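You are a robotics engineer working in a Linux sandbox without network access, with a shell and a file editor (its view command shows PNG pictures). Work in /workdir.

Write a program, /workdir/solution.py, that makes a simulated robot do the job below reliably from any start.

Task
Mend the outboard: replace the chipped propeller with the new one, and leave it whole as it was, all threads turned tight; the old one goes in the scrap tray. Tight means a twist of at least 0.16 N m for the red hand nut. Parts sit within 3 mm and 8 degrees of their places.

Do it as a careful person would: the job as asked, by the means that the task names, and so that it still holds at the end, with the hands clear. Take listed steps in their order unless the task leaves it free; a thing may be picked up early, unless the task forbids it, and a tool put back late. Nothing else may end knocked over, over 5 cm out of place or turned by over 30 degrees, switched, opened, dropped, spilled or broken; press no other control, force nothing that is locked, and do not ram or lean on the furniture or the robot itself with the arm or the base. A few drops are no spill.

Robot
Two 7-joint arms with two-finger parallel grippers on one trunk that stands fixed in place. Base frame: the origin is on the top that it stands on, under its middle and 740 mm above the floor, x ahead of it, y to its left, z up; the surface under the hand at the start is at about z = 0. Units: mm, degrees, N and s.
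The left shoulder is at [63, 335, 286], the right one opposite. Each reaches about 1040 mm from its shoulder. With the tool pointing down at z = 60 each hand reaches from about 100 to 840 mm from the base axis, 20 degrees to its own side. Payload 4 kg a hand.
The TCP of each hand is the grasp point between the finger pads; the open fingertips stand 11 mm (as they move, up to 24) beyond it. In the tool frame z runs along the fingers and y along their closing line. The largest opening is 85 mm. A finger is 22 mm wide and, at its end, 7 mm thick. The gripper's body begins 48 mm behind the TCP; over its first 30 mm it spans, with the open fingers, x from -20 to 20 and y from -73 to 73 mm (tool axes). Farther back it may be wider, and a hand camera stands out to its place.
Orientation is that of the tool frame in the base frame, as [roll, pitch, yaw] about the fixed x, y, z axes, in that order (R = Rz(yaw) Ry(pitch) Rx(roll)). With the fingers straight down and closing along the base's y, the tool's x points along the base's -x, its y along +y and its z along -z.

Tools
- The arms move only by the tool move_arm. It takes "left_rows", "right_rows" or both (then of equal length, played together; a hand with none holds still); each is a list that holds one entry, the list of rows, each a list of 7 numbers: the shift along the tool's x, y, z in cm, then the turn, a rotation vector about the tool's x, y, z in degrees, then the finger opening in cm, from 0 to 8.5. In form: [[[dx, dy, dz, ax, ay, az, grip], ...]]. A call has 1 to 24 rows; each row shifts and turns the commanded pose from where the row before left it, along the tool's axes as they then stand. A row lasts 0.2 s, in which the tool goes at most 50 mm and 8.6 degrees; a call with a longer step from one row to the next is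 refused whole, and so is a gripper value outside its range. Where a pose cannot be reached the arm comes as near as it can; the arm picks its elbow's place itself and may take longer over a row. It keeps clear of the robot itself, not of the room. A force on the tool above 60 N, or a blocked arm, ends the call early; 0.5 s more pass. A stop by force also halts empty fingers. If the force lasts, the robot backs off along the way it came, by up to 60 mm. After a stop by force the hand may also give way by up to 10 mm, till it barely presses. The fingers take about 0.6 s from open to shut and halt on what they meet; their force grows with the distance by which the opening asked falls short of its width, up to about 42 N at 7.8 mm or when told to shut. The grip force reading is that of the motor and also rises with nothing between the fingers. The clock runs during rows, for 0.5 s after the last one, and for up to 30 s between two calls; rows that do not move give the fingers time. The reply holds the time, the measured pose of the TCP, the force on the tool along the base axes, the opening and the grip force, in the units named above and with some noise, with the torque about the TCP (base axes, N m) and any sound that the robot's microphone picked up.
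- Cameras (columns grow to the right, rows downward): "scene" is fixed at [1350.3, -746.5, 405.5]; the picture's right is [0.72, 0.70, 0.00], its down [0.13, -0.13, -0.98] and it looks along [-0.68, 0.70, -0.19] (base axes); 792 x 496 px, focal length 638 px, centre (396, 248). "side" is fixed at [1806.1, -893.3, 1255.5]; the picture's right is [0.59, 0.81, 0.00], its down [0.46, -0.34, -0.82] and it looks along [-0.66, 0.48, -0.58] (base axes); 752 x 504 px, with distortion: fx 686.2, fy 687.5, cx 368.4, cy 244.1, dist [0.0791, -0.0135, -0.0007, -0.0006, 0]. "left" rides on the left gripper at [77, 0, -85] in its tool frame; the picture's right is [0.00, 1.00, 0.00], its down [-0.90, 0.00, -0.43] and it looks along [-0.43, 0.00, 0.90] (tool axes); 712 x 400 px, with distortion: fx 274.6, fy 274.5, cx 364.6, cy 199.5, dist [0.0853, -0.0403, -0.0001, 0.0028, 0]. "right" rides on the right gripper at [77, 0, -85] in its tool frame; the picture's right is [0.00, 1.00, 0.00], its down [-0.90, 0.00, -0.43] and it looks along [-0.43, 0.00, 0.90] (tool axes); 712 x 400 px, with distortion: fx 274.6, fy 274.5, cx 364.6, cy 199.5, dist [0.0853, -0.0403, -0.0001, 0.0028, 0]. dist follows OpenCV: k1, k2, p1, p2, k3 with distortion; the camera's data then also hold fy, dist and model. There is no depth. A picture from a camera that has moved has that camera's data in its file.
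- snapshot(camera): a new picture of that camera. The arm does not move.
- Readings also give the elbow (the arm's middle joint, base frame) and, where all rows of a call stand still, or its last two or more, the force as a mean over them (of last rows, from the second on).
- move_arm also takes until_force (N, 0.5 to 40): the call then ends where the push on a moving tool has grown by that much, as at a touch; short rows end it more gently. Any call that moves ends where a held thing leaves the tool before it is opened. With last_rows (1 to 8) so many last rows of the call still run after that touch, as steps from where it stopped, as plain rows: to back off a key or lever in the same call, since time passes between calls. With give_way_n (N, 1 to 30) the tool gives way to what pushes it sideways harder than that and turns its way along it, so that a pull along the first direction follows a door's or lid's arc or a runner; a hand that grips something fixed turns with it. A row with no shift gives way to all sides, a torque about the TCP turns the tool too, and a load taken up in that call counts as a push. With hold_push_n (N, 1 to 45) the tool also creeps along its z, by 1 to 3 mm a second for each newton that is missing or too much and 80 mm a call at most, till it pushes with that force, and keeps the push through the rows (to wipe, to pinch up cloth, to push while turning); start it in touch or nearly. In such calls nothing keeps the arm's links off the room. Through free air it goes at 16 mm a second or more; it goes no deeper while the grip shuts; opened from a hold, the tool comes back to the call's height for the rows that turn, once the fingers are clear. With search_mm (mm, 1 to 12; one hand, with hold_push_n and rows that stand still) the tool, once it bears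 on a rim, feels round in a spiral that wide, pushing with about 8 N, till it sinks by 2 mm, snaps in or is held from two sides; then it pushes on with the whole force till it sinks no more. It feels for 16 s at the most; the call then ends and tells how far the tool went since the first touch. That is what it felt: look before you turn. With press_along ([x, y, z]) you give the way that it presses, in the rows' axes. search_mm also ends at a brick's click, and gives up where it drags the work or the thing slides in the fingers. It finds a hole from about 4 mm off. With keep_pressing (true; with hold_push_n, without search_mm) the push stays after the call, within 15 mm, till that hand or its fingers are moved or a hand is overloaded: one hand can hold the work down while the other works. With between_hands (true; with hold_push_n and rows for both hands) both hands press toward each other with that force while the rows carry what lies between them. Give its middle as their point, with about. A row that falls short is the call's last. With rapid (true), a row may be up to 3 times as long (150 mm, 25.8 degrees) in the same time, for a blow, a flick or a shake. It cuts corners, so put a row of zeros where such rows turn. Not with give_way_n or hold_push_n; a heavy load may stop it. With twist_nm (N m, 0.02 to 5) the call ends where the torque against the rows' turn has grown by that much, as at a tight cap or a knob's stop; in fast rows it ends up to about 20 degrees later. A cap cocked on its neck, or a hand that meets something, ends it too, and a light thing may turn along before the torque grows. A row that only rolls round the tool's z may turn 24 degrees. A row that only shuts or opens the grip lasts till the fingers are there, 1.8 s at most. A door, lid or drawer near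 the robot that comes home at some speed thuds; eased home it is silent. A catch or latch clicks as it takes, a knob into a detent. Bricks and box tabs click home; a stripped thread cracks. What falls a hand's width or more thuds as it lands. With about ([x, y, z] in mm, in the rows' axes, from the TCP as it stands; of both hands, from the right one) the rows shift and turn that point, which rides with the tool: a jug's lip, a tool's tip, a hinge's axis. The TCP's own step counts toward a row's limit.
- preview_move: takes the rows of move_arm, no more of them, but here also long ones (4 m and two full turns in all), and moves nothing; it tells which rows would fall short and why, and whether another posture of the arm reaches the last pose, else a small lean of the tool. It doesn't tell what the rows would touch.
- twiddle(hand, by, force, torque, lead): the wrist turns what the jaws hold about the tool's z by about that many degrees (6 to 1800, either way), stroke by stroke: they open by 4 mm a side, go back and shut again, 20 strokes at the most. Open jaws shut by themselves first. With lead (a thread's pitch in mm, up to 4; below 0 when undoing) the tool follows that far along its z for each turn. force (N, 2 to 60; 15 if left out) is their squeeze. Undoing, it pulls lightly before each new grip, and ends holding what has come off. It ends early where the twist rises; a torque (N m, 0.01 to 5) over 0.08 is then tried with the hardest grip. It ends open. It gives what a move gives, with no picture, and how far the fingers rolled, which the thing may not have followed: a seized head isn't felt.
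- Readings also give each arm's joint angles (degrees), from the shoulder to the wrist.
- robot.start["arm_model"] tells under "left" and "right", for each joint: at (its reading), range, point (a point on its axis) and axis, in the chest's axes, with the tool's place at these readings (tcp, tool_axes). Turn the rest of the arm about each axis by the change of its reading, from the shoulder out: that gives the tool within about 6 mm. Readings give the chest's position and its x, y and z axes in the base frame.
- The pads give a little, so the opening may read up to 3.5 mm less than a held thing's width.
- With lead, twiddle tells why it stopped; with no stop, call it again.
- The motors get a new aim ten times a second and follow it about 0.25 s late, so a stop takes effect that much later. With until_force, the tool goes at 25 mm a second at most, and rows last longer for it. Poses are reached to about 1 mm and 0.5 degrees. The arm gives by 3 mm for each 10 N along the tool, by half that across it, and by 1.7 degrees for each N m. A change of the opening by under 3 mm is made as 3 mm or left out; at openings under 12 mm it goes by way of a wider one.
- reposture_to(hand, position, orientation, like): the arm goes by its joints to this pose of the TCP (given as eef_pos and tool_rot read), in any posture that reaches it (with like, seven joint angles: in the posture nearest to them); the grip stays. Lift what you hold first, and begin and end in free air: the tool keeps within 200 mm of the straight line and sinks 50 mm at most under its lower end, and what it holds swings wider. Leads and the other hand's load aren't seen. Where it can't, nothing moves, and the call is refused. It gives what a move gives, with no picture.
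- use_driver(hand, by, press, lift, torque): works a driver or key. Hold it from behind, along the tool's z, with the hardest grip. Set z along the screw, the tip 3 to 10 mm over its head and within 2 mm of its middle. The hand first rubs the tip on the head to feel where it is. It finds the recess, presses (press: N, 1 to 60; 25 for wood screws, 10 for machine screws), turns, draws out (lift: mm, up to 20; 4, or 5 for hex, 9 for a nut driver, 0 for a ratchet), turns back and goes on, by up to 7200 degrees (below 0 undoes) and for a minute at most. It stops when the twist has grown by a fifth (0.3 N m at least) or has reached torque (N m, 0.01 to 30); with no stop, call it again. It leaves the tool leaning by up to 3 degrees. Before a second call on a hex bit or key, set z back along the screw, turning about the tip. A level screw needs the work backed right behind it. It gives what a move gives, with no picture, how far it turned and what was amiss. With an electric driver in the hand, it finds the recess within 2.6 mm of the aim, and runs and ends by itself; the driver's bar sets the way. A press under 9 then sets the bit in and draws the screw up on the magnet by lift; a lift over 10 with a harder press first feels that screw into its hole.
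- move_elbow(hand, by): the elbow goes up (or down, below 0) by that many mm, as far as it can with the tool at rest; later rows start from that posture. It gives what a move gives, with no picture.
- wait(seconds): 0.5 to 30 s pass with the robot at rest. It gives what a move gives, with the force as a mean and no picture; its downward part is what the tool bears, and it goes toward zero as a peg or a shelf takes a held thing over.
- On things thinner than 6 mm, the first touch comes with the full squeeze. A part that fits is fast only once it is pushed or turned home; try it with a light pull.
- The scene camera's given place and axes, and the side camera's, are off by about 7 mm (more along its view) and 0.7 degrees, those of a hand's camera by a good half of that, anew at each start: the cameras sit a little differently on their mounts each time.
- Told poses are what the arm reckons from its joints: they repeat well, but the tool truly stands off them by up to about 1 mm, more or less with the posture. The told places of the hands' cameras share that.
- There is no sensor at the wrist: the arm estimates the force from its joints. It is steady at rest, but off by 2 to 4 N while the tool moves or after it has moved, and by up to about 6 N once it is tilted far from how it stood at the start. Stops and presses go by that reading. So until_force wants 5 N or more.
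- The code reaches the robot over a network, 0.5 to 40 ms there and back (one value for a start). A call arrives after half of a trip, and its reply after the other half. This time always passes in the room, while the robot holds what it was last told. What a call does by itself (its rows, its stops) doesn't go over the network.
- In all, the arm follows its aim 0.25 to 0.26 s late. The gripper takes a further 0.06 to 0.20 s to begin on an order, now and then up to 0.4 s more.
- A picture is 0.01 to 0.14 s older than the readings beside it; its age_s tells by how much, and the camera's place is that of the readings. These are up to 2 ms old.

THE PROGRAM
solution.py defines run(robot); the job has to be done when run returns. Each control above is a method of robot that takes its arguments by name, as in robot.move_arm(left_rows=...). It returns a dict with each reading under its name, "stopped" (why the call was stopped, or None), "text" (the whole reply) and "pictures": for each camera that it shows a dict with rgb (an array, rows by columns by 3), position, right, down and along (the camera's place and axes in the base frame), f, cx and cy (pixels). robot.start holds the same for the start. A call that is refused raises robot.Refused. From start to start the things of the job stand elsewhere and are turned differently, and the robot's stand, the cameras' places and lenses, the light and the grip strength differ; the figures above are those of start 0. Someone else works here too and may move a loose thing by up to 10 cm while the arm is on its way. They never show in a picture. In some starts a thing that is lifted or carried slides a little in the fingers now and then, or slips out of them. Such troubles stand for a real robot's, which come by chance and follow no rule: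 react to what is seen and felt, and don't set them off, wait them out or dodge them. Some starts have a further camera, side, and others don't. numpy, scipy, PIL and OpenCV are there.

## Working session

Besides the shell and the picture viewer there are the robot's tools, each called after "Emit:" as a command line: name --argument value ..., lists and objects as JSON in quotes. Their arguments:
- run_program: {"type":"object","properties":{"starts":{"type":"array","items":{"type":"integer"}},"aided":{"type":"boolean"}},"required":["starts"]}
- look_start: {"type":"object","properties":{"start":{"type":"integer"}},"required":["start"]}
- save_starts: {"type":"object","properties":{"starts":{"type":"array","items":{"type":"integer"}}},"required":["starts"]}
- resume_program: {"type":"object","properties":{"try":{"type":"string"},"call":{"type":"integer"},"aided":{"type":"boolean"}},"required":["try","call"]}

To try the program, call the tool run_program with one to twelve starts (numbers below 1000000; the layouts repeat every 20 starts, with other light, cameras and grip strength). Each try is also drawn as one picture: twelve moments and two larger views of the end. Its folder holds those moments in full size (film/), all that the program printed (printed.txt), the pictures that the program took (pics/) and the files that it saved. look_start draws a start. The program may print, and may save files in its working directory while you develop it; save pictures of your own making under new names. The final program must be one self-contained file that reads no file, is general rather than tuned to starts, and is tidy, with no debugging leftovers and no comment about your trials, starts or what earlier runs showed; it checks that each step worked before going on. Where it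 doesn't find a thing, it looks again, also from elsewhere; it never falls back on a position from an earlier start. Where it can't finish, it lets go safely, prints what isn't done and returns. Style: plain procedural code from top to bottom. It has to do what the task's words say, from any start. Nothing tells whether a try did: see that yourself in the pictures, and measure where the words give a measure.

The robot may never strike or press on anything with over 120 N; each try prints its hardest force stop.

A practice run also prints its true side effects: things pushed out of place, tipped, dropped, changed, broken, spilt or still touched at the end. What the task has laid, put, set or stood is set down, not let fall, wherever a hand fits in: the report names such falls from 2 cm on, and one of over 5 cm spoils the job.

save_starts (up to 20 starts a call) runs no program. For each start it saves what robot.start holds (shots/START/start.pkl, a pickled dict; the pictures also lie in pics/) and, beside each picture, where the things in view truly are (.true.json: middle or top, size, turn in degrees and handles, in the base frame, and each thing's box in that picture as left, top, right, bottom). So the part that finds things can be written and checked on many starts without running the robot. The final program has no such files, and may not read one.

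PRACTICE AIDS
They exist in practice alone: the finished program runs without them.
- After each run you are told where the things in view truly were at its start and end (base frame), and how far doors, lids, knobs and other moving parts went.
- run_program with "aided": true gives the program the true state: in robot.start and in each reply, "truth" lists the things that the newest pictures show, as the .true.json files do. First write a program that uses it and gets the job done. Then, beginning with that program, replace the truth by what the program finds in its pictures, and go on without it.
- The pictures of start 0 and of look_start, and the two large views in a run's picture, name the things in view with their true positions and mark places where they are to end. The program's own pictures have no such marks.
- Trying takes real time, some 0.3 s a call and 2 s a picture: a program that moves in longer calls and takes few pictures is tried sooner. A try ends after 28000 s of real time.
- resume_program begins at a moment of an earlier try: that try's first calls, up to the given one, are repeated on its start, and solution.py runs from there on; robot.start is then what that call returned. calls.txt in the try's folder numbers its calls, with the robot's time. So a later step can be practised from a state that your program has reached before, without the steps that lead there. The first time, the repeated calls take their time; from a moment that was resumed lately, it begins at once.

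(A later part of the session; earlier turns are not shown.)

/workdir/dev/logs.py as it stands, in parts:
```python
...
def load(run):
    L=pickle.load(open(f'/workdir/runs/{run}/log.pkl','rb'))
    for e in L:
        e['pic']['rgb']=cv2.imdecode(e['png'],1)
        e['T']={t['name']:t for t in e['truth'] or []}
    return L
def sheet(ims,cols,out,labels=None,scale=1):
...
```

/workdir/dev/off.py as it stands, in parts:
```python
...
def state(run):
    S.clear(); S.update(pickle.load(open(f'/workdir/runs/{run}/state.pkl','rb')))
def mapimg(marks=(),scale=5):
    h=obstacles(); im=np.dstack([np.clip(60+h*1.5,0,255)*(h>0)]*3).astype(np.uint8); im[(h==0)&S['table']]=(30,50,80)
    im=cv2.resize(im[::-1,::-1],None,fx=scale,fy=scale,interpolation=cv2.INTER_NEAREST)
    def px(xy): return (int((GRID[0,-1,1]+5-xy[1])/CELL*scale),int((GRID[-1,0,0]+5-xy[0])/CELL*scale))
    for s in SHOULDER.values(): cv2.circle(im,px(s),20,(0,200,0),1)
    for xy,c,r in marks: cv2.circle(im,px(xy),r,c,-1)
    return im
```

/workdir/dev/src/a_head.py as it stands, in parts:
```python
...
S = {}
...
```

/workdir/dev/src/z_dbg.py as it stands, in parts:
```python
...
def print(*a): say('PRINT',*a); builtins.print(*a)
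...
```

```bash
cd /workdir && cat dev/src/z_dbg.py dev/src/x7.py dev/chk.py dev/rec.py dev/f.sh dev/off.py dev/v3.py; ls; ls runs 2>/dev/null | tail -30
```

```text
import pickle,builtins,sys,traceback
OUT=open('log.txt','w'); LOG=[]; TRUTH={}; DEPTH=[0]
NAMES={'cap':'black cone cap','nut':'red hand nut','ring':'zinc anode ring','spacer':'brass spacer','old':'chipped propeller','new':'new propeller','tray':'scrap tray'}
def say(*a): builtins.print(*a,file=OUT,flush=True)
def print(*a): say('PRINT',*a); builtins.print(*a)
def brief(x):
    if isinstance(x,tuple) and len(x)==2 and all(isinstance(v,np.ndarray) and v.ndim>1 for v in x): return 'room'
    if isinstance(x,dict): return 'pic' if 'tone' in x else '{'+' '.join(f'{k}={brief(v)}' for k,v in x.items())+'}'
    if isinstance(x,np.ndarray): return str(x.astype(float).round(1).tolist()) if x.size<7 else 'arr'
    if isinstance(x,(list,tuple)): return '('+' '.join(brief(v) for v in x[:7])+')'
    if isinstance(x,(float,np.floating)): return '%.2f'%x
    return getattr(x,'__name__',str(x))
def state():
    r=S['last'];h=S['hand']
    return f"{h[0]} {r[h+'_eef_pos']} {[round(a) for a in attitude()]} F{r[h+'_contact_force']} Tz{r[h+'_wrist_torque'][2]} gap{r[h+'_finger_gap']} j{[round(x) for x in r[h+'_joint angles']]}".replace(', ',',')
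def note(r):
    for x in r.get('truth') or []: TRUTH[x['name']]=x
def tstr(n):
    t=TRUTH.get(NAMES.get(n))
    if not t or 'centre' not in t: return ''
    return f"T{t['handles'][0][:2]+t['centre'][2:] if n in PROPELLERS else t['centre']} y{t['yaw']} t{t['tilt']}".replace(', ',',')
def trace(fn,enter):
    f=globals()[fn]
    def g(*a,**k):
        if 'worst' in k: return f(*a,**k)
        n=next((x for x in a if isinstance(x,str) and x in NAMES),None) or S.get('held'); pad=' '*DEPTH[0]
        if enter: say(f"{S['last']['time_s']:6.1f} {pad}> {fn}{brief(a)}")
        DEPTH[0]+=1; r='EXC'
        try: r=f(*a,**k); return r
        except Exception as e: r='EXC '+type(e).__name__+' '+str(e); raise
        finally:
            DEPTH[0]-=1; say(f"{S['last']['time_s']:6.1f} {pad}< {fn}{brief(a)} = {brief(r)} | {state() if fn not in QUIET else ''} {tstr(n)}")
    g.__name__=fn; globals()[fn]=g
QUIET=('fit_pose','brass_side','examine','still_there','solve_mount','find_stack','find_tray','find_stand_yaw','choose_grip','parking_spot','fit')
for fn in 'set_aside scrap mount recover find align turn_over make_room'.split(): trace(fn,True)
for fn in ('travel approach shut_on lower release park reach_shaft pull_cap unscrew take_off thread_on tighten press_cap sits_on_shaft swing_to calibrate unwind'.split()+list(QUIET[:-1])): trace(fn,False)
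_fit=fit
def fit(pic,name,*a,**k):
    r=_fit(pic,name,*a,**k)
    if sys._getframe(1).f_code.co_name in('calibrate','still_there','sits_on_shaft','recover','note_sag'): say('        fit',name,brief(r),tstr(name))
    return r
class Spy:
    def __init__(s,r): s.r=r; s.start=r.start; s.Refused=r.Refused; s.n=0
    def __getattr__(s,name):
        def call(**k):
            r=getattr(s.r,name)(**k); note(r); s.n+=1
            if name=='snapshot':
                h=S['hand']; cam=k['camera']; pic=r['pictures'][cam]; f=sys._getframe(2)
                LOG.append(dict(tag=f.f_code.co_name+' '+str(f.f_locals.get('name','')),t=S['last']['time_s'],cam=cam,pic={k:v for k,v in pic.items() if k!='rgb'},png=cv2.imencode('.png',pic['rgb'])[1],truth=r.get('truth'),pos=S['last'][h+'_eef_pos'],rot=S['last'][h+'_tool_rot'],gap=S['last'][h+'_finger_gap'],mount=S['mount'][h],held=S['held']))
            else:
                e=[l for l in r['text'].split('\n') if not l.startswith(('stopped in row','left_','right_','chest','time','right joints','left joints'))]
                o={a:b for a,b in k.items() if 'rows' not in a and a!='like'}
                if e or r['stopped'] and 'changed by as much' not in r['stopped'] or name=='move_elbow' or 'hold_push_n' in k or (S.get('held') and VERBOSE):
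                    old=S['last']; S['last']=r; say(f"{r['time_s']:6.1f}      call{s.n} {name} {o} STOP:{(r['stopped'] or '')[:90]} {e} {state()} {tstr(S.get('held'))}"); S['last']=old
            return r
        return call
VERBOSE=False
_run=run
def run(robot):
    note(robot.start)
    try: _run(Spy(robot))
    except Exception: say(traceback.format_exc()); raise
    finally: pickle.dump(LOG,open('log.pkl','wb')); pickle.dump({k:v for k,v in S.items() if k not in('robot','last')},open('state.pkl','wb'))


import random
RNG=random.Random(); DROPS={}; P_DROP=0.4; SALT=1
_route=route; _play=play
def play(rows, **options):
    f=sys._getframe(1)
    if S['held'] and f.f_code.co_name=='travel' and len(rows)>4 and S['held'] in WHICH and DROPS.get(S['held'],0)<2 and RNG.random()<P_DROP:
        name=S['held']; p,axes=pose(); P=[]
        for r in rows:
            p=p+axes@np.array(r[:3])*10; axes=axes@Rotation.from_rotvec(r[3:6],degrees=True).as_matrix(); P.append(p)
        ok=[k for k in range(1,len(rows)) if P[k][2]>130]
        if ok:
            k=RNG.choice(ok); DROPS[name]=DROPS.get(name,0)+1
            if k>20: _play(rows[:k-10]); rows=rows[k-10:]; k=10
            _play(rows[:k]+[r[:6]+[8.5] for r in rows[k:k+2]])
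            S['last']=dict(S['last'],stopped='the held thing left the tool')
            say('%6.1f DROP'%S['last']['time_s'],name,state(),'dshaft %.0f'%np.linalg.norm(pose()[0][:2]-S['shaft']))
            return S['last']['stopped']
    return _play(rows, **options)
WHICH=tuple(TITLE)
_run0=_run
def _run(robot):
    RNG.seed(str(robot.start['left_eef_pos'])+str(int(robot.start['pictures']['left']['rgb'].sum()))+str(SALT))
    _run0(robot)
import sys,glob,re; sys.path.insert(0,'/workdir/dev')
from logs import *
N={'new':('new propeller',144),'spacer':('brass spacer',176),'ring':('zinc anode ring',187.5),'nut':('red hand nut',201),'cap':('black cone cap',225)}
for r in sorted(glob.glob(f'/workdir/runs/{sys.argv[1]}*_start*'),key=lambda r:(r.split('/')[-1][:3],int(r.split('start')[1]))):
    log=open(r+'/log.txt').read()
    ev=[l[:7].strip()+' '+' '.join(l[7:].split())[:60] for l in log.split('\n') if re.search(r'> recover|> find\(|EXC Stuck|PRINT (?!The outb)|Traceback|(mount|scrap|align)\(\w+\) = False|swing_to.*\d{3}\.\d\d',l)]
    ev=[e for k,e in enumerate(ev) if 'EXC Stuck' not in e]
    print(r.split('/')[-1],'OK' if 'is mended' in log else 'FAIL','search',log.count("'search_mm'"),'|',' ; '.join(ev))
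import sys,glob,re
for r in sorted(glob.glob(f'/workdir/runs/{sys.argv[1]}*_start*'),key=lambda r:(r.split('/')[-1][:3],int(r.split('start')[1]))):
    log=open(r+'/log.txt').read(); out=[]; err=0
    for l in log.split('\n'):
        m=re.search(r'DROP (\w+).*dshaft (\d+)',l)
        if m: out.append(f'\n   {l[:6]} drop {m[1]} d{m[2]}:'); err=0; continue
        if '> recover' in l and not (out and out[-1].endswith(':')): out.append(f'\n   {l[:6]} '+l.split('> ')[1]+':')
        f=re.search(r'fit_pose.*at=(\[.*?\]).*T(\[.*?\])',l)
        if f: err=sum((a-b)**2 for a,b in zip(eval(f[1])[:2],eval(f[2])))**.5
        m=re.search(r'< examine\((\w+) .*\) = (\w+) \|.*? t(\d+)$',l) or re.search(r'< examine\((\w+) .*\) = (\w+)()',l)
        if m: out.append(('' if m[2]=='True' else 'no')+f'[t{m[3]} m{last}'+(f' ERR{err:.0f}' if err>7 else '')+']' if m[2]=='True' else f'no{last}'+('!' if err<12 else ''))
        m=re.search(r'fit_pose.*match=([\d.]+)',l)
        if m: last=m[1][1:]
        m=re.search(r'choose_grip\((\w+) .*= \((\w)\w+ (\S+) (\S+) (\S+) (\S+)\)',l)
        if m and (float(m[4])!=0 or float(m[6])!=0): out.append(f'grip({m[1]} {m[2]} {float(m[4]):.0f}>{float(m[6]):.0f})')
        if '> turn_over' in l: out.append('TURN')
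        if '> make_room' in l: out.append('ROOM')
        if '> fetch' in l: out.append('FETCH')
        if re.search(r'< (find|make_room)\(.*EXC Hidden',l): out.append('HIDDEN')
        if re.search(r'< travel\(.*EXC Stuck',l): out.append('travelStuck')
        if 'force' in l and 'STOP:stopped' in l: out.append('FORCE@'+l[:6].strip())
        if re.search(r'approach\(.*= False',l): out.append('approachFalse')
        m=re.search(r'< (mount|scrap|align)\((\w+)\) = False',l)
        if m: out.append(f'{m[1]}({m[2]})False')
        if 'PRINT Stopped' in l or 'Traceback' in l or 'PRINT The hand' in l: out.append('\n   !! '+l[:100])
    print(r.split('/')[-1],'OK' if 'is mended' in log else 'FAIL',' '.join(out))
#!/bin/sh
awk -v a=$2 -v b=$3 '$1+0>=a && $1+0<=b' /workdir/runs/$1/log.txt | grep -v "^ *fit\|move_elbow" | sed 's/  */ /g; s/stopped in row//; s/the commanded pose.*\[\]//; s/ Tz[-0-9.]*//' | cut -c1-${4:-230}
import sys,glob,time,pickle; sys.path.insert(0,'/workdir/dev')
from logs import *
exec(''.join(open(f'/workdir/dev/src/{n}.py').read() for n in('a_head','b_motion','c_vision','c2_fit','d_plan','e_look','f_steps')))
np.set_printoptions(precision=1,suppress=True,linewidth=200)
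def state(run):
    S.clear(); S.update(pickle.load(open(f'/workdir/runs/{run}/state.pkl','rb')))
def mapimg(marks=(),scale=5):
    h=obstacles(); im=np.dstack([np.clip(60+h*1.5,0,255)*(h>0)]*3).astype(np.uint8); im[(h==0)&S['table']]=(30,50,80)
    im=cv2.resize(im[::-1,::-1],None,fx=scale,fy=scale,interpolation=cv2.INTER_NEAREST)
    def px(xy): return (int((GRID[0,-1,1]+5-xy[1])/CELL*scale),int((GRID[-1,0,0]+5-xy[0])/CELL*scale))
    for s in SHOULDER.values(): cv2.circle(im,px(s),20,(0,200,0),1)
    for xy,c,r in marks: cv2.circle(im,px(xy),r,c,-1)
    return im
# views of pictures taken before given times: run t1,t2 n
exec(open('/workdir/dev/off.py').read())
ims=[];labs=[]
for spec in sys.argv[2:]:
    r,t,n=spec.split(':'); L=load(r)
    for e in [e for e in L if e['t']<=float(t)+0.01][-int(n):]:
        ims.append(e['pic']['rgb']); labs.append(f"{r} {e['t']}")
sheet(ims,3,'dev/m.png',labs,float(sys.argv[1]))
__pycache__
dev
pics
runs
shots
solution.py
start0
025_start2
026_start24
026_start37
026_start38
026_start39
027_start60
027_start61
027_start62
027_start64
027_start67
027_start69
027_start70
027_start73
028_start67
029_start60
029_start61
029_start64
029_start67
029_start71
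029_start74
029_start75
029_start78
030_start60
030_start61
030_start64
030_start71
030_start78
030_start79
030_start80
030_start81
```

View /workdir/start0/pics/000_side.png

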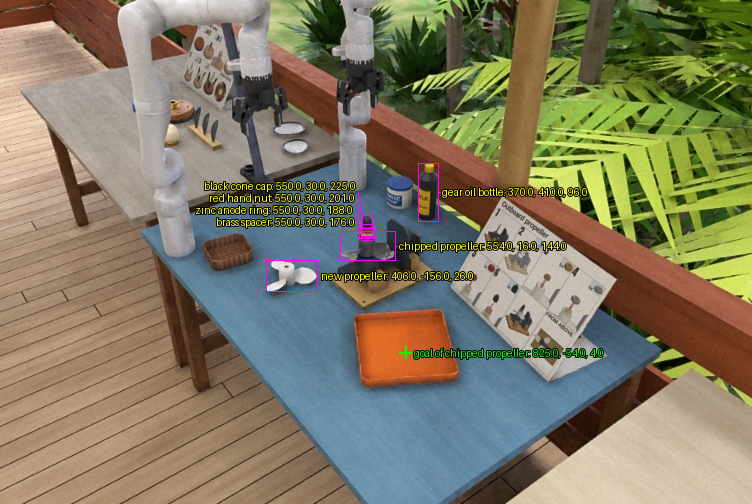

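```bash
cd /workdir && for s in 64 71 78 79 80 81 60 61; do echo == $s; grep -n "passed its limit\|blocked" runs/030_start$s/log.txt | sed 's/  */ /g' | cut -c1-330 | head -8; done; cat dev/logs.py
```

```text
== 64
295: 931.8 call429 move_arm {} STOP:stopped in row 1 (left hand): the force on the tool passed its limit at 69 N (the readings ['stops so far: 1, the hardest at 69 N'] l [616.0,70.7,273.1] [55,0] F[0.8,-1.2,5.0] Tz0.17 gap86.0 j[36,48,31,43,-22,95,-70] 
298: 935.5 call432 move_arm {} STOP:stopped in row 1 (left hand): the force on the tool passed its limit at 75 N (the readings ['stops so far: 2, the hardest at 75 N'] l [615.1,70.9,273.1] [55,0] F[1.0,-1.9,4.1] Tz0.2 gap86.0 j[35,48,30,42,-21,95,-70] 
305: 949.1 call437 move_arm {} STOP:stopped in row 1 (left hand): the force on the tool passed its limit at 69 N (the readings ['stops so far: 3, the hardest at 75 N'] l [614.8,68.9,273.3] [56,0] F[0.3,-2.1,5.5] Tz0.16 gap86.0 j[30,46,13,43,-9,92,-76] 
473:1283.0 call580 move_arm {} STOP:stopped in row 1 (left hand): the force on the tool passed its limit at 64 N (the readings ['stops so far: 4, the hardest at 75 N'] l [593.8,109.2,140.0] [70,1] F[-2.0,0.9,9.9] Tz0.0 gap85.3 j[34,39,18,84,-14,50,-82] 
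== 71
== 78
== 79
338: 864.8 call392 move_arm {} STOP:stopped in row 4 (left hand): the arm was blocked (upper arm on something outside); the co ['left hand out of reach, approached as far as the arm can: row 4 (row 4: joint 2, 7 at its end (1 is at the shoulder); short by 9.0 mm and 0.0 degrees)', 'the left upper arm leant on something, up to 47
339: 866.1 call393 move_arm {'until_force': 6} STOP:stopped in row 5 (left hand): the arm was blocked (upper arm on something outside); the co ['the left upper arm leant on something, up to 86 N', 'hardest press of base, trunk or arm so far: 84 N', 'stops so far: 2'] l [322.7,488.3,83.8] [-33,33] F[-0.5,2.6,-1.1] Tz-0.08 gap38.4
340: 867.1 call394 move_arm {'until_force': 6} STOP:stopped in row 3 (left hand): the arm was blocked (upper arm on something outside); the co ['the left upper arm leant on something, up to 66 N', 'hardest press of base, trunk or arm so far: 84 N', 'stops so far: 3'] l [320.7,496.8,86.8] [-33,32] F[-1.1,1.2,-1.9] Tz-0.14 gap38.4
== 80
== 81
== 60
233: 610.8 call284 move_arm {} STOP:stopped in row 5 (left hand): the force on the tool passed its limit at 92 N (the readings ['stops so far: 1, the hardest at 92 N'] l [380.6,612.0,167.7] [-58,-1] F[1.1,-0.2,6.4] Tz0.07 gap86.1 j[-66,32,-37,98,22,60,78] 
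236: 614.0 call287 move_arm {} STOP:stopped in row 4 (left hand): the force on the tool passed its limit at 69 N (the readings ['stops so far: 2, the hardest at 92 N'] l [379.3,611.3,169.3] [-58,-1] F[-0.4,0.1,5.7] Tz0.12 gap85.5 j[-62,29,-31,100,18,57,82] 
242: 625.4 call291 move_arm {} STOP:stopped in row 16 (left hand): the force on the tool passed its limit at 83 N (the reading ['stops so far: 3, the hardest at 92 N'] l [386.3,608.6,168.4] [-47,0] F[-0.9,-0.1,5.4] Tz0.05 gap86.1 j[-52,27,-15,99,8,56,80] 
249: 635.9 call295 move_arm {} STOP:stopped in row 12 (left hand): the force on the tool passed its limit at 68 N (the reading ['stops so far: 4, the hardest at 92 N'] l [282.6,611.0,168.3] [32,2] F[-0.2,-1.0,7.3] Tz0.07 gap85.5 j[-54,17,1,115,-5,48,26] 
251: 638.4 call297 move_arm {} STOP:stopped in row 5 (left hand): the force on the tool passed its limit at 67 N (the readings ['stops so far: 5, the hardest at 92 N'] l [277.9,609.9,168.3] [31,1] F[0.6,-0.9,6.6] Tz-0.04 gap85.5 j[-54,17,1,115,-4,48,27] 
257: 645.2 call301 move_arm {} STOP:stopped in row 11 (left hand): the force on the tool passed its limit at 67 N (the reading ['stops so far: 6, the hardest at 92 N'] l [276.6,616.6,166.4] [32,2] F[1.3,-0.5,6.6] Tz0.16 gap86.4 j[-60,18,-4,115,-4,48,26] 
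323: 770.2 call355 move_arm {} STOP:stopped in row 23 (left hand): the arm was blocked (forearm on something outside); the com ['the left forearm leant on something, up to 79 N', 'hardest press of base, trunk or arm so far: 71 N', 'stops so far: 7, the hardest at 92 N'] l [519.2,506.9,308.4] [-79,-3] F[0.0,-0.2,1.5] Tz0.09 gap85
324: 771.2 call356 move_arm {} STOP:stopped in row 1 (left hand): the arm was blocked; the commanded pose is now the measured ['the left forearm leant on something, up to 25 N', 'hardest press of base, trunk or arm so far: 71 N', 'stops so far: 8, the hardest at 92 N'] l [518.5,502.4,338.7] [-78,-1] F[0.8,-0.9,1.3] Tz0.04 gap85.
== 61
import pickle,glob,cv2,numpy as np
def load(run):
    L=pickle.load(open(f'/workdir/runs/{run}/log.pkl','rb'))
    for e in L:
        e['pic']['rgb']=cv2.imdecode(e['png'],1)
        e['T']={t['name']:t for t in e['truth'] or []}
    return L
def sheet(ims,cols,out,labels=None,scale=1):
    ims=[cv2.resize(np.ascontiguousarray(i),None,fx=scale,fy=scale,interpolation=cv2.INTER_AREA if scale<1 else cv2.INTER_CUBIC) for i in ims]
    h=max(i.shape[0] for i in ims);w=max(i.shape[1] for i in ims)
    W=np.zeros((h*((len(ims)+cols-1)//cols),w*cols,3),np.uint8)
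    for k,i in enumerate(ims):
        if i.ndim==2: i=np.dstack([i]*3)
        i=i.astype(np.uint8).copy()
        if labels: cv2.putText(i,str(labels[k]),(3,12),cv2.FONT_HERSHEY_SIMPLEX,0.42,(255,255,0),1,cv2.LINE_AA)
        W[(k//cols)*h:(k//cols)*h+i.shape[0],(k%cols)*w:(k%cols)*w+i.shape[1]]=i
    cv2.imwrite(out,W[:,:,::-1])
```

```bash
cd /workdir && cat > dev/t30.py <<'E'
exec(open('/workdir/dev/off.py').read())
ims=[]
for run,marks in (('030_start64',[(615,71),(593,109)]),('030_start60',[(380,612),(282,611),(519,507)]),('030_start79',[(322,488)])):
    state(run); print(run,S['shaft'],S['stand_yaw'],S['tray'],S['worker'])
    ims.append(mapimg([(m,(255,0,0),4) for m in marks],3))
sheet(ims,3,'dev/m.png')
E
python dev/t30.py; sh dev/f.sh 030_start64 900 960 200 | head -30; ls runs/030_start64 runs/030_start64/film
```

```text
030_start64 [230.6 250.3] 269.0 (array([231.4,   9.6]), np.float64(86.48002157303648)) left
030_start60 [550.4  30.5] 0.0 (array([823. , -55.6]), np.float64(58.96031277091518)) right
030_start79 [329.5 250.5] 270.0 (array([236.7, -40.5]), np.float64(24.033867031754568)) left
 900.0 < travel([289.4, 179.3, 260.0] -33.31) = None | l [289.9,178.6,259.2] [-33,0] F[2.1,0.8,1.3] gap85.3 j[-10,0,-43,116,0,64,0] 
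 904.7 < travel([289.4, 179.3, 260.0] -123.31) = None | l [289.8,179.9,260.9] [-124,0] F[2.3,-0.7,1.7] gap85.3 j[-9,0,-41,116,0,65,92] 
 909.9 < travel([450.4, -51.3, 176.0] -130.85) = None | l [450.0,-51.9,177.3] [-131,0] F[2.3,0.2,2.1] gap85.3 j[24,44,-39,76,28,70,66] 
 916.2 < travel([450.4, -171.3, 216.0] -40.85) = None | l [450.9,-171.1,215.6] [-41,0] F[2.2,0.3,2.2] gap85.3 j[56,50,12,46,-9,84,-7] 
 920.3 < travel([450.4, -111.3, 176.0] 49.15) = None | l [450.4,-111.7,176.0] [49,0] F[2.1,-0.5,1.8] gap85.3 j[62,46,30,66,-22,74,-83] 
 920.3 < fit_pose((pic pic pic) nut [570.4, -111.3, 16.0]) = {at=[570.4, -111.3, 16.0] up=[0.3, 0.0, 0.9] match=0.00} | T[-1207.0,1442.0,-723.0] y153.0 t90
 920.3 < brass_side((pic pic pic) {at=[570.4, -111.3, 16.0] up=[0.3, 0.0, 0.9] match=0.00 yaw=0.00 fresh=True}) = 0.68 | 
 920.3 < examine(nut [570.4, -111.3, 16.0]) = False | T[-1207.0,1442.0,-723.0] y153.0 t90
 931.8 call429 move_arm {} STOP: 1 (left hand): the force on the tool passed its limit at 69 N (the readings ['stops so far: 1, the hardest at 69 N'] l [616.0,70.7,273.1] [55,0] F[0.8,-1.2,5.0] gap86.
 933.3 call430 move_arm {} STOP: ['stops so far: 1, the hardest at 69 N'] l [616.7,71.1,300.8] [55,1] F[2.2,-0.4,1.9] gap85.3 j[35,46,31,42,-22,96,-71] 
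 934.5 call431 move_arm {} STOP: ['stops so far: 1, the hardest at 69 N'] l [613.9,71.5,272.0] [55,0] F[-4.8,7.7,36.5] gap86.8 j[35,48,30,43,-22,94,-70] 
 935.5 call432 move_arm {} STOP: 1 (left hand): the force on the tool passed its limit at 75 N (the readings ['stops so far: 2, the hardest at 75 N'] l [615.1,70.9,273.1] [55,0] F[1.0,-1.9,4.1] gap86.
 936.2 call433 move_arm {} STOP: ['stops so far: 2, the hardest at 75 N'] l [616.4,72.2,300.4] [55,0] F[3.3,-0.1,0.5] gap85.3 j[35,45,30,42,-21,95,-71] 
 938.8 call434 move_arm {} STOP: ['stops so far: 2, the hardest at 75 N'] l [615.9,72.4,382.4] [55,0] F[2.5,0.0,0.8] gap85.3 j[25,53,2,8,-2,119,-80] 
 943.6 call435 reposture_to {'hand': 'left', 'position': [441.08192494862556, 153.43112823192726, 420.0], 'orientation': [180.0, 0.0, -24.85997480452278]} STOP: ['stops so far: 2, the hardest at 75 N'
 943.6 < swing_to([441.1, 153.4, 420.0] -24.86) = None | l [441.6,152.9,420.2] [-25,0] F[2.5,-0.4,1.5] gap85.3 j[24,15,-1,68,0,97,0] 
 943.6 < unwind() = None | l [441.6,152.9,420.2] [-25,0] F[2.5,-0.4,1.5] gap85.3 j[24,15,-1,68,0,97,0] 
 948.1 call436 move_arm {} STOP: ['stops so far: 2, the hardest at 75 N'] l [614.4,68.5,272.6] [55,0] F[-4.5,6.6,37.2] gap86.4 j[30,46,13,44,-9,92,-76] 
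 949.1 call437 move_arm {} STOP: 1 (left hand): the force on the tool passed its limit at 69 N (the readings ['stops so far: 3, the hardest at 75 N'] l [614.8,68.9,273.3] [56,0] F[0.3,-2.1,5.5] gap86.
 949.8 call438 move_arm {} STOP: ['stops so far: 3, the hardest at 75 N'] l [615.7,70.3,301.8] [56,0] F[1.9,-0.6,2.1] gap85.3 j[30,44,13,41,-9,94,-76] 
 951.6 call439 move_arm {} STOP: ['stops so far: 3, the hardest at 75 N'] l [615.1,70.4,379.2] [56,0] F[1.4,-1.1,1.8] gap85.3 j[25,53,-1,9,1,118,-81] 
 956.3 call440 reposture_to {'hand': 'left', 'position': [440.4989009692272, 152.1782174163968, 420.0], 'orientation': [180.0, 0.0, -25.048494353938537]} STOP: ['stops so far: 3, the hardest at 75 N']
 956.3 < swing_to([440.5, 152.2, 420.0] -25.05) = None | l [440.9,151.5,420.7] [-25,0] F[2.1,-0.8,1.6] gap85.3 j[23,15,-2,68,1,97,0] 
 956.3 < unwind() = None | l [440.9,151.5,420.7] [-25,0] F[2.1,-0.8,1.6] gap85.3 j[23,15,-2,68,1,97,0] 
 956.3 < travel([616.1, 65.4, 248.0] 55.33) = EXC Stuck the hand did not get through to [616. 65. 248.] | l [440.9,151.5,420.7] [-25,0] F[2.1,-0.8,1.6] gap85.3 j[23,15,-2,68,1,97,0] 
runs/030_start64:
calls.txt
film
film.png
log.pkl
log.txt
pics
printed.txt
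solution.py
state.pkl

runs/030_start64/film:
00_0s.png
01_51s.png
02_116s.png
03_147s.png
04_211s.png
05_295s.png
06_410s.png
07_573s.png
08_802s.png
09_944s.png
10_1108s.png
11_1290s.png
```

View /workdir/dev/m.png

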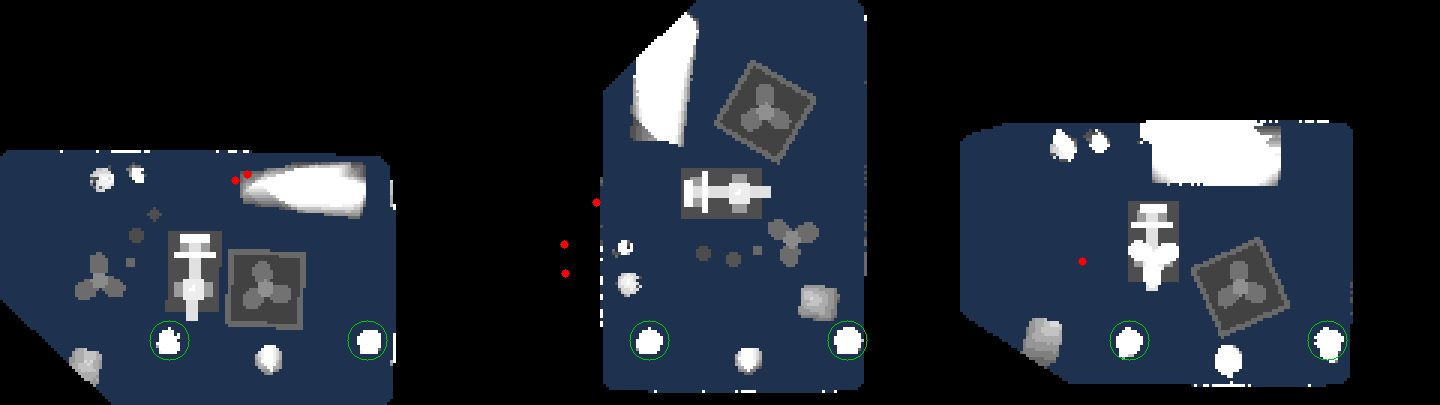

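```bash
cd /workdir && sh dev/f.sh 030_start79 815 900 330 | cut -c1-330; grep -c . runs/030_start79/log.txt; python - <<'E'
import pickle
s=pickle.load(open('/workdir/shots/0/start.pkl','rb'))
import json
for j in s['arm_model']['left']['joints'] if isinstance(s['arm_model']['left'],dict) and 'joints' in s['arm_model']['left'] else [s['arm_model']['left']]: print(j)
E
```

```text
 825.7 < travel([460.2, 66.1, 85.5] 60.17) = None | l [459.6,66.5,85.0] [60,0] F[0.3,1.6,0.6] gap85.3 j[39,38,9,98,-8,45,-86] 
 829.5 < travel([460.2, 66.1, 85.5] -29.83) = None | l [460.4,65.7,85.3] [-30,0] F[0.5,1.2,-1.6] gap85.3 j[24,39,-15,97,13,46,-14] 
 833.2 < travel([460.2, 66.1, 125.5] -119.83) = None | l [460.1,65.8,125.9] [-120,0] F[-0.3,2.3,-1.1] gap85.3 j[9,41,-40,94,30,56,61] 
 833.2 < fit_pose((pic pic pic) ring [520.2, 66.1, 5.5]) = {at=[521.7, 66.6, 4.6] up=[-0.0, 0.0, 1.0] match=0.53} | T[480.0,99.0,6.0] y-66.0 t180
 833.2 < examine(ring [520.2, 66.1, 5.5]) = True | T[480.0,99.0,6.0] y-66.0 t180
 833.2 < find(ring [480.0, 100.0, 5.5]) = None | l [460.1,65.8,125.9] [-120,0] F[-0.3,2.3,-1.1] gap85.3 j[9,41,-40,94,30,56,61] T[480.0,99.0,6.0] y-66.0 t180
 833.2 < choose_grip(ring {at=[521.7, 66.6, 5.5] up=[0.0, 0.0, 1.0] match=0.53 yaw=0.00 fresh=True} room 0.00 ()) = (left -15.00 35 62.00 35.00) | T[480.0,99.0,6.0] y-66.0 t180
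 847.7 < travel([483.4, 76.8, 71.8] -15.00 35) = None | l [483.2,76.5,72.0] [-15,35] F[-0.9,1.3,-0.4] gap62.6 j[31,36,-11,129,-49,-26,29] 
 847.7 < still_there(ring 14) = True | T[480.0,99.0,6.0] y-66.0 t180
 850.5 < still_there(ring 7) = True | T[480.0,99.0,6.0] y-66.0 t180
 850.5 < approach(ring -15.00 35 62.00) = True | l [513.4,68.5,26.5] [-15,35] F[-1.0,1.5,0.8] gap62.6 j[28,45,-13,124,-42,-31,25] T[480.0,99.0,6.0] y-66.0 t180
 851.8 < shut_on(ring) = None | l [513.3,68.8,27.4] [-15,35] F[-0.8,2.3,1.7] gap38.4 j[28,45,-13,124,-42,-30,25] T[522.0,66.0,6.0] y-67.0 t180
 853.6 < parking_spot(ring 35.00) = ([330.0, 470.0] -32.59) | T[491.0,75.0,58.0] y-67.0 t180
 862.5 < travel([323.5, 474.1, 136.6] -32.59 35.00) = None | l [324.0,473.2,137.1] [-32,35] F[-0.8,1.7,0.9] gap38.4 j[-101,98,-125,136,-108,-86,175] T[331.0,469.0,115.0] y-84.0 t179
 864.8 call392 move_arm {} STOP: 4 (left hand): the arm was blocked (upper arm on something outside); the co ['left hand out of reach, approached as far as the arm can: row 4 (row 4: joint 2, 7 at its end (1 is at the shoulder); short by 9.0 mm and 0.0 degrees)', 'the left upper arm leant on something, up to 47 N', 'hardest pres
 866.1 call393 move_arm {'until_force': 6} STOP: 5 (left hand): the arm was blocked (upper arm on something outside); the co ['the left upper arm leant on something, up to 86 N', 'hardest press of base, trunk or arm so far: 84 N', 'stops so far: 2'] l [322.7,488.3,83.8] [-33,33] F[-0.5,2.6,-1.1] gap38.4 j[-91,118,-137,138,-99,-1
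 867.1 call394 move_arm {'until_force': 6} STOP: 3 (left hand): the arm was blocked (upper arm on something outside); the co ['the left upper arm leant on something, up to 66 N', 'hardest press of base, trunk or arm so far: 84 N', 'stops so far: 3'] l [320.7,496.8,86.8] [-33,32] F[-1.1,1.2,-1.9] gap38.4 j[-90,118,-140,137,-100,-
 867.1 < lower(26.59) = 60.21 | l [320.7,496.8,86.8] [-33,32] F[-1.1,1.2,-1.9] gap38.4 j[-90,118,-140,137,-100,-111,176] T[327.0,493.0,65.0] y-84.0 t177
 868.3 call395 move_arm {} STOP: ['the left upper arm leant on something, up to 13 N', 'hardest press of base, trunk or arm so far: 84 N', 'stops so far: 3'] l [322.7,473.0,136.7] [-33,32] F[0.3,0.7,-1.1] gap38.4 j[-94,103,-134,136,-108,-97,169] T[329.0,469.0,114.0] y-84.0 t177
 868.3 < parking_spot(ring 35.00) = ([440.0, 490.0] -7.17) | T[329.0,469.0,114.0] y-84.0 t177
 872.0 call397 move_arm {} STOP: ['hardest press of base, trunk or arm so far: 84 N', 'stops so far: 3'] l [432.6,490.2,136.3] [-7,35] F[-1.4,1.8,-0.1] gap38.4 j[-86,89,-114,136,-84,-80,136] T[441.0,489.0,114.0] y-59.0 t180
 872.0 < travel([432.4, 491.0, 136.6] -7.17 35.00) = None | l [432.6,490.2,136.3] [-7,35] F[-1.4,1.8,-0.1] gap38.4 j[-86,89,-114,136,-84,-80,136] T[441.0,489.0,114.0] y-59.0 t180
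 873.4 call399 move_arm {} STOP: ['hardest press of base, trunk or arm so far: 84 N', 'stops so far: 3'] l [431.8,490.9,46.3] [-7,35] F[-0.1,0.6,0.2] gap38.4 j[-88,102,-101,139,-67,-80,138] T[440.0,490.0,24.0] y-59.0 t180
 875.1 call400 move_arm {'until_force': 6} STOP: ['hardest press of base, trunk or arm so far: 84 N', 'stops so far: 3'] l [431.9,491.3,30.3] [-7,35] F[0.1,0.5,-1.2] gap38.4 j[-88,104,-99,139,-64,-80,139] T[441.0,490.0,8.0] y-59.0 t180
 876.8 call401 move_arm {'until_force': 6} STOP: 6 (left hand): the force on the tool changed by as much as was asked; the c ['hardest press of base, trunk or arm so far: 84 N', 'stops so far: 3'] l [432.5,491.6,27.3] [-7,35] F[-1.1,1.2,1.8] gap38.4 j[-88,104,-98,139,-64,-79,139] T[441.0,490.0,6.0] y-59.0 t180
 876.8 < lower(26.59) = 0.71 | l [432.5,491.6,27.3] [-7,35] F[-1.1,1.2,1.8] gap38.4 j[-88,104,-98,139,-64,-79,139] T[441.0,490.0,6.0] y-59.0 t180
 878.0 call402 move_arm {} STOP: ['hardest press of base, trunk or arm so far: 84 N', 'stops so far: 3'] l [432.5,491.7,27.3] [-7,35] F[-0.7,1.0,1.3] gap62.6 j[-88,104,-98,139,-64,-79,139] T[441.0,490.0,6.0] y-59.0 t180
 879.1 call403 move_arm {} STOP: ['hardest press of base, trunk or arm so far: 84 N', 'stops so far: 3'] l [432.2,491.3,82.3] [-7,35] F[0.1,1.4,-0.4] gap62.6 j[-87,96,-106,138,-74,-79,137] 
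 879.1 < release(ring {at=[440.0, 490.0, 5.6] up=[0.0, 0.0, 1.0] yaw=7.83}) = None | l [432.2,491.3,82.3] [-7,35] F[0.1,1.4,-0.4] gap62.6 j[-87,96,-106,138,-74,-79,137] T[441.0,490.0,6.0] y-59.0 t180
 879.1 < park(ring 35.00) = None | l [432.2,491.3,82.3] [-7,35] F[0.1,1.4,-0.4] gap62.6 j[-87,96,-106,138,-74,-79,137] T[441.0,490.0,6.0] y-59.0 t180
 881.6 call404 move_arm {} STOP: ['hardest press of base, trunk or arm so far: 84 N', 'stops so far: 3'] l [433.1,490.8,380.6] [-7,35] F[-0.2,0.2,-0.4] gap62.6 j[-87,64,-136,107,-115,-90,148] 
 893.4 call405 reposture_to {'hand': 'left', 'position': [445.3683259960978, 497.00674632770176, 420.0], 'orientation': [180.0, 0.0, 23.43042081029847]} STOP: ['hardest press of base, trunk or arm so far: 84 N', 'stops so far: 3'] l [445.7,497.2,420.1] [24,0] F[-2.1,1.4,-0.2] gap62.6 j[-24,15,0,68,0,97,0] 
 893.4 < swing_to([445.4, 497.0, 420.0] 23.43) = None | l [445.7,497.2,420.1] [24,0] F[-2.1,1.4,-0.2] gap62.6 j[-24,15,0,68,0,97,0] 
 893.4 < unwind() = None | l [445.7,497.2,420.1] [24,0] F[-2.1,1.4,-0.2] gap62.6 j[-24,15,0,68,0,97,0] 
 897.1 call406 move_arm {} STOP: ['hardest press of base, trunk or arm so far: 84 N', 'stops so far: 3'] l [439.1,490.4,85.3] [113,0] F[-1.0,1.8,0.7] gap85.3 j[-12,32,15,111,-13,38,-78] 
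 897.1 < travel([440.0, 490.0, 85.6] 112.83) = None | l [439.1,490.4,85.3] [113,0] F[-1.0,1.8,0.7] gap85.3 j[-12,32,15,111,-13,38,-78] 
712
{'at': [30.0, 2.12, -0.84, 79.34, 0.0, 98.51, 149.14], 'range': [[-175.0, 175.0], [-126.0, 126.0], [-175.0, 175.0], [2.0, 145.0], [-175.0, 175.0], [-117.0, 117.0], [-175.0, 175.0]], 'point': [[60.0, 330.0, -128.3], [62.7, 334.7, 0.0], [72.6, 336.3, 210.3], [76.1, 326.9, 420.5], [249.8, 215.8, 451.4], [339.7, 161.9, 467.1], [339.6, 161.7, 299.7]], 'axis': [[0.0, 0.0, -1.0], [0.5, 0.866, 0.0], [0.0321, -0.0185, 0.9993], [0.5126, 0.8586, -0.0005], [0.8491, -0.5069, 0.1484], [0.5126, 0.8586, -0.0006], [0.0001, -0.0007, -1.0]], 'slides': [False, False, False, False, False, False, False], 'tcp': [339.6, 161.6, 157.6], 'tool_axes': [[-1.0, -0.0003, -0.0001], [-0.0003, 1.0, -0.0007], [0.0001, -0.0007, -1.0]]}
```

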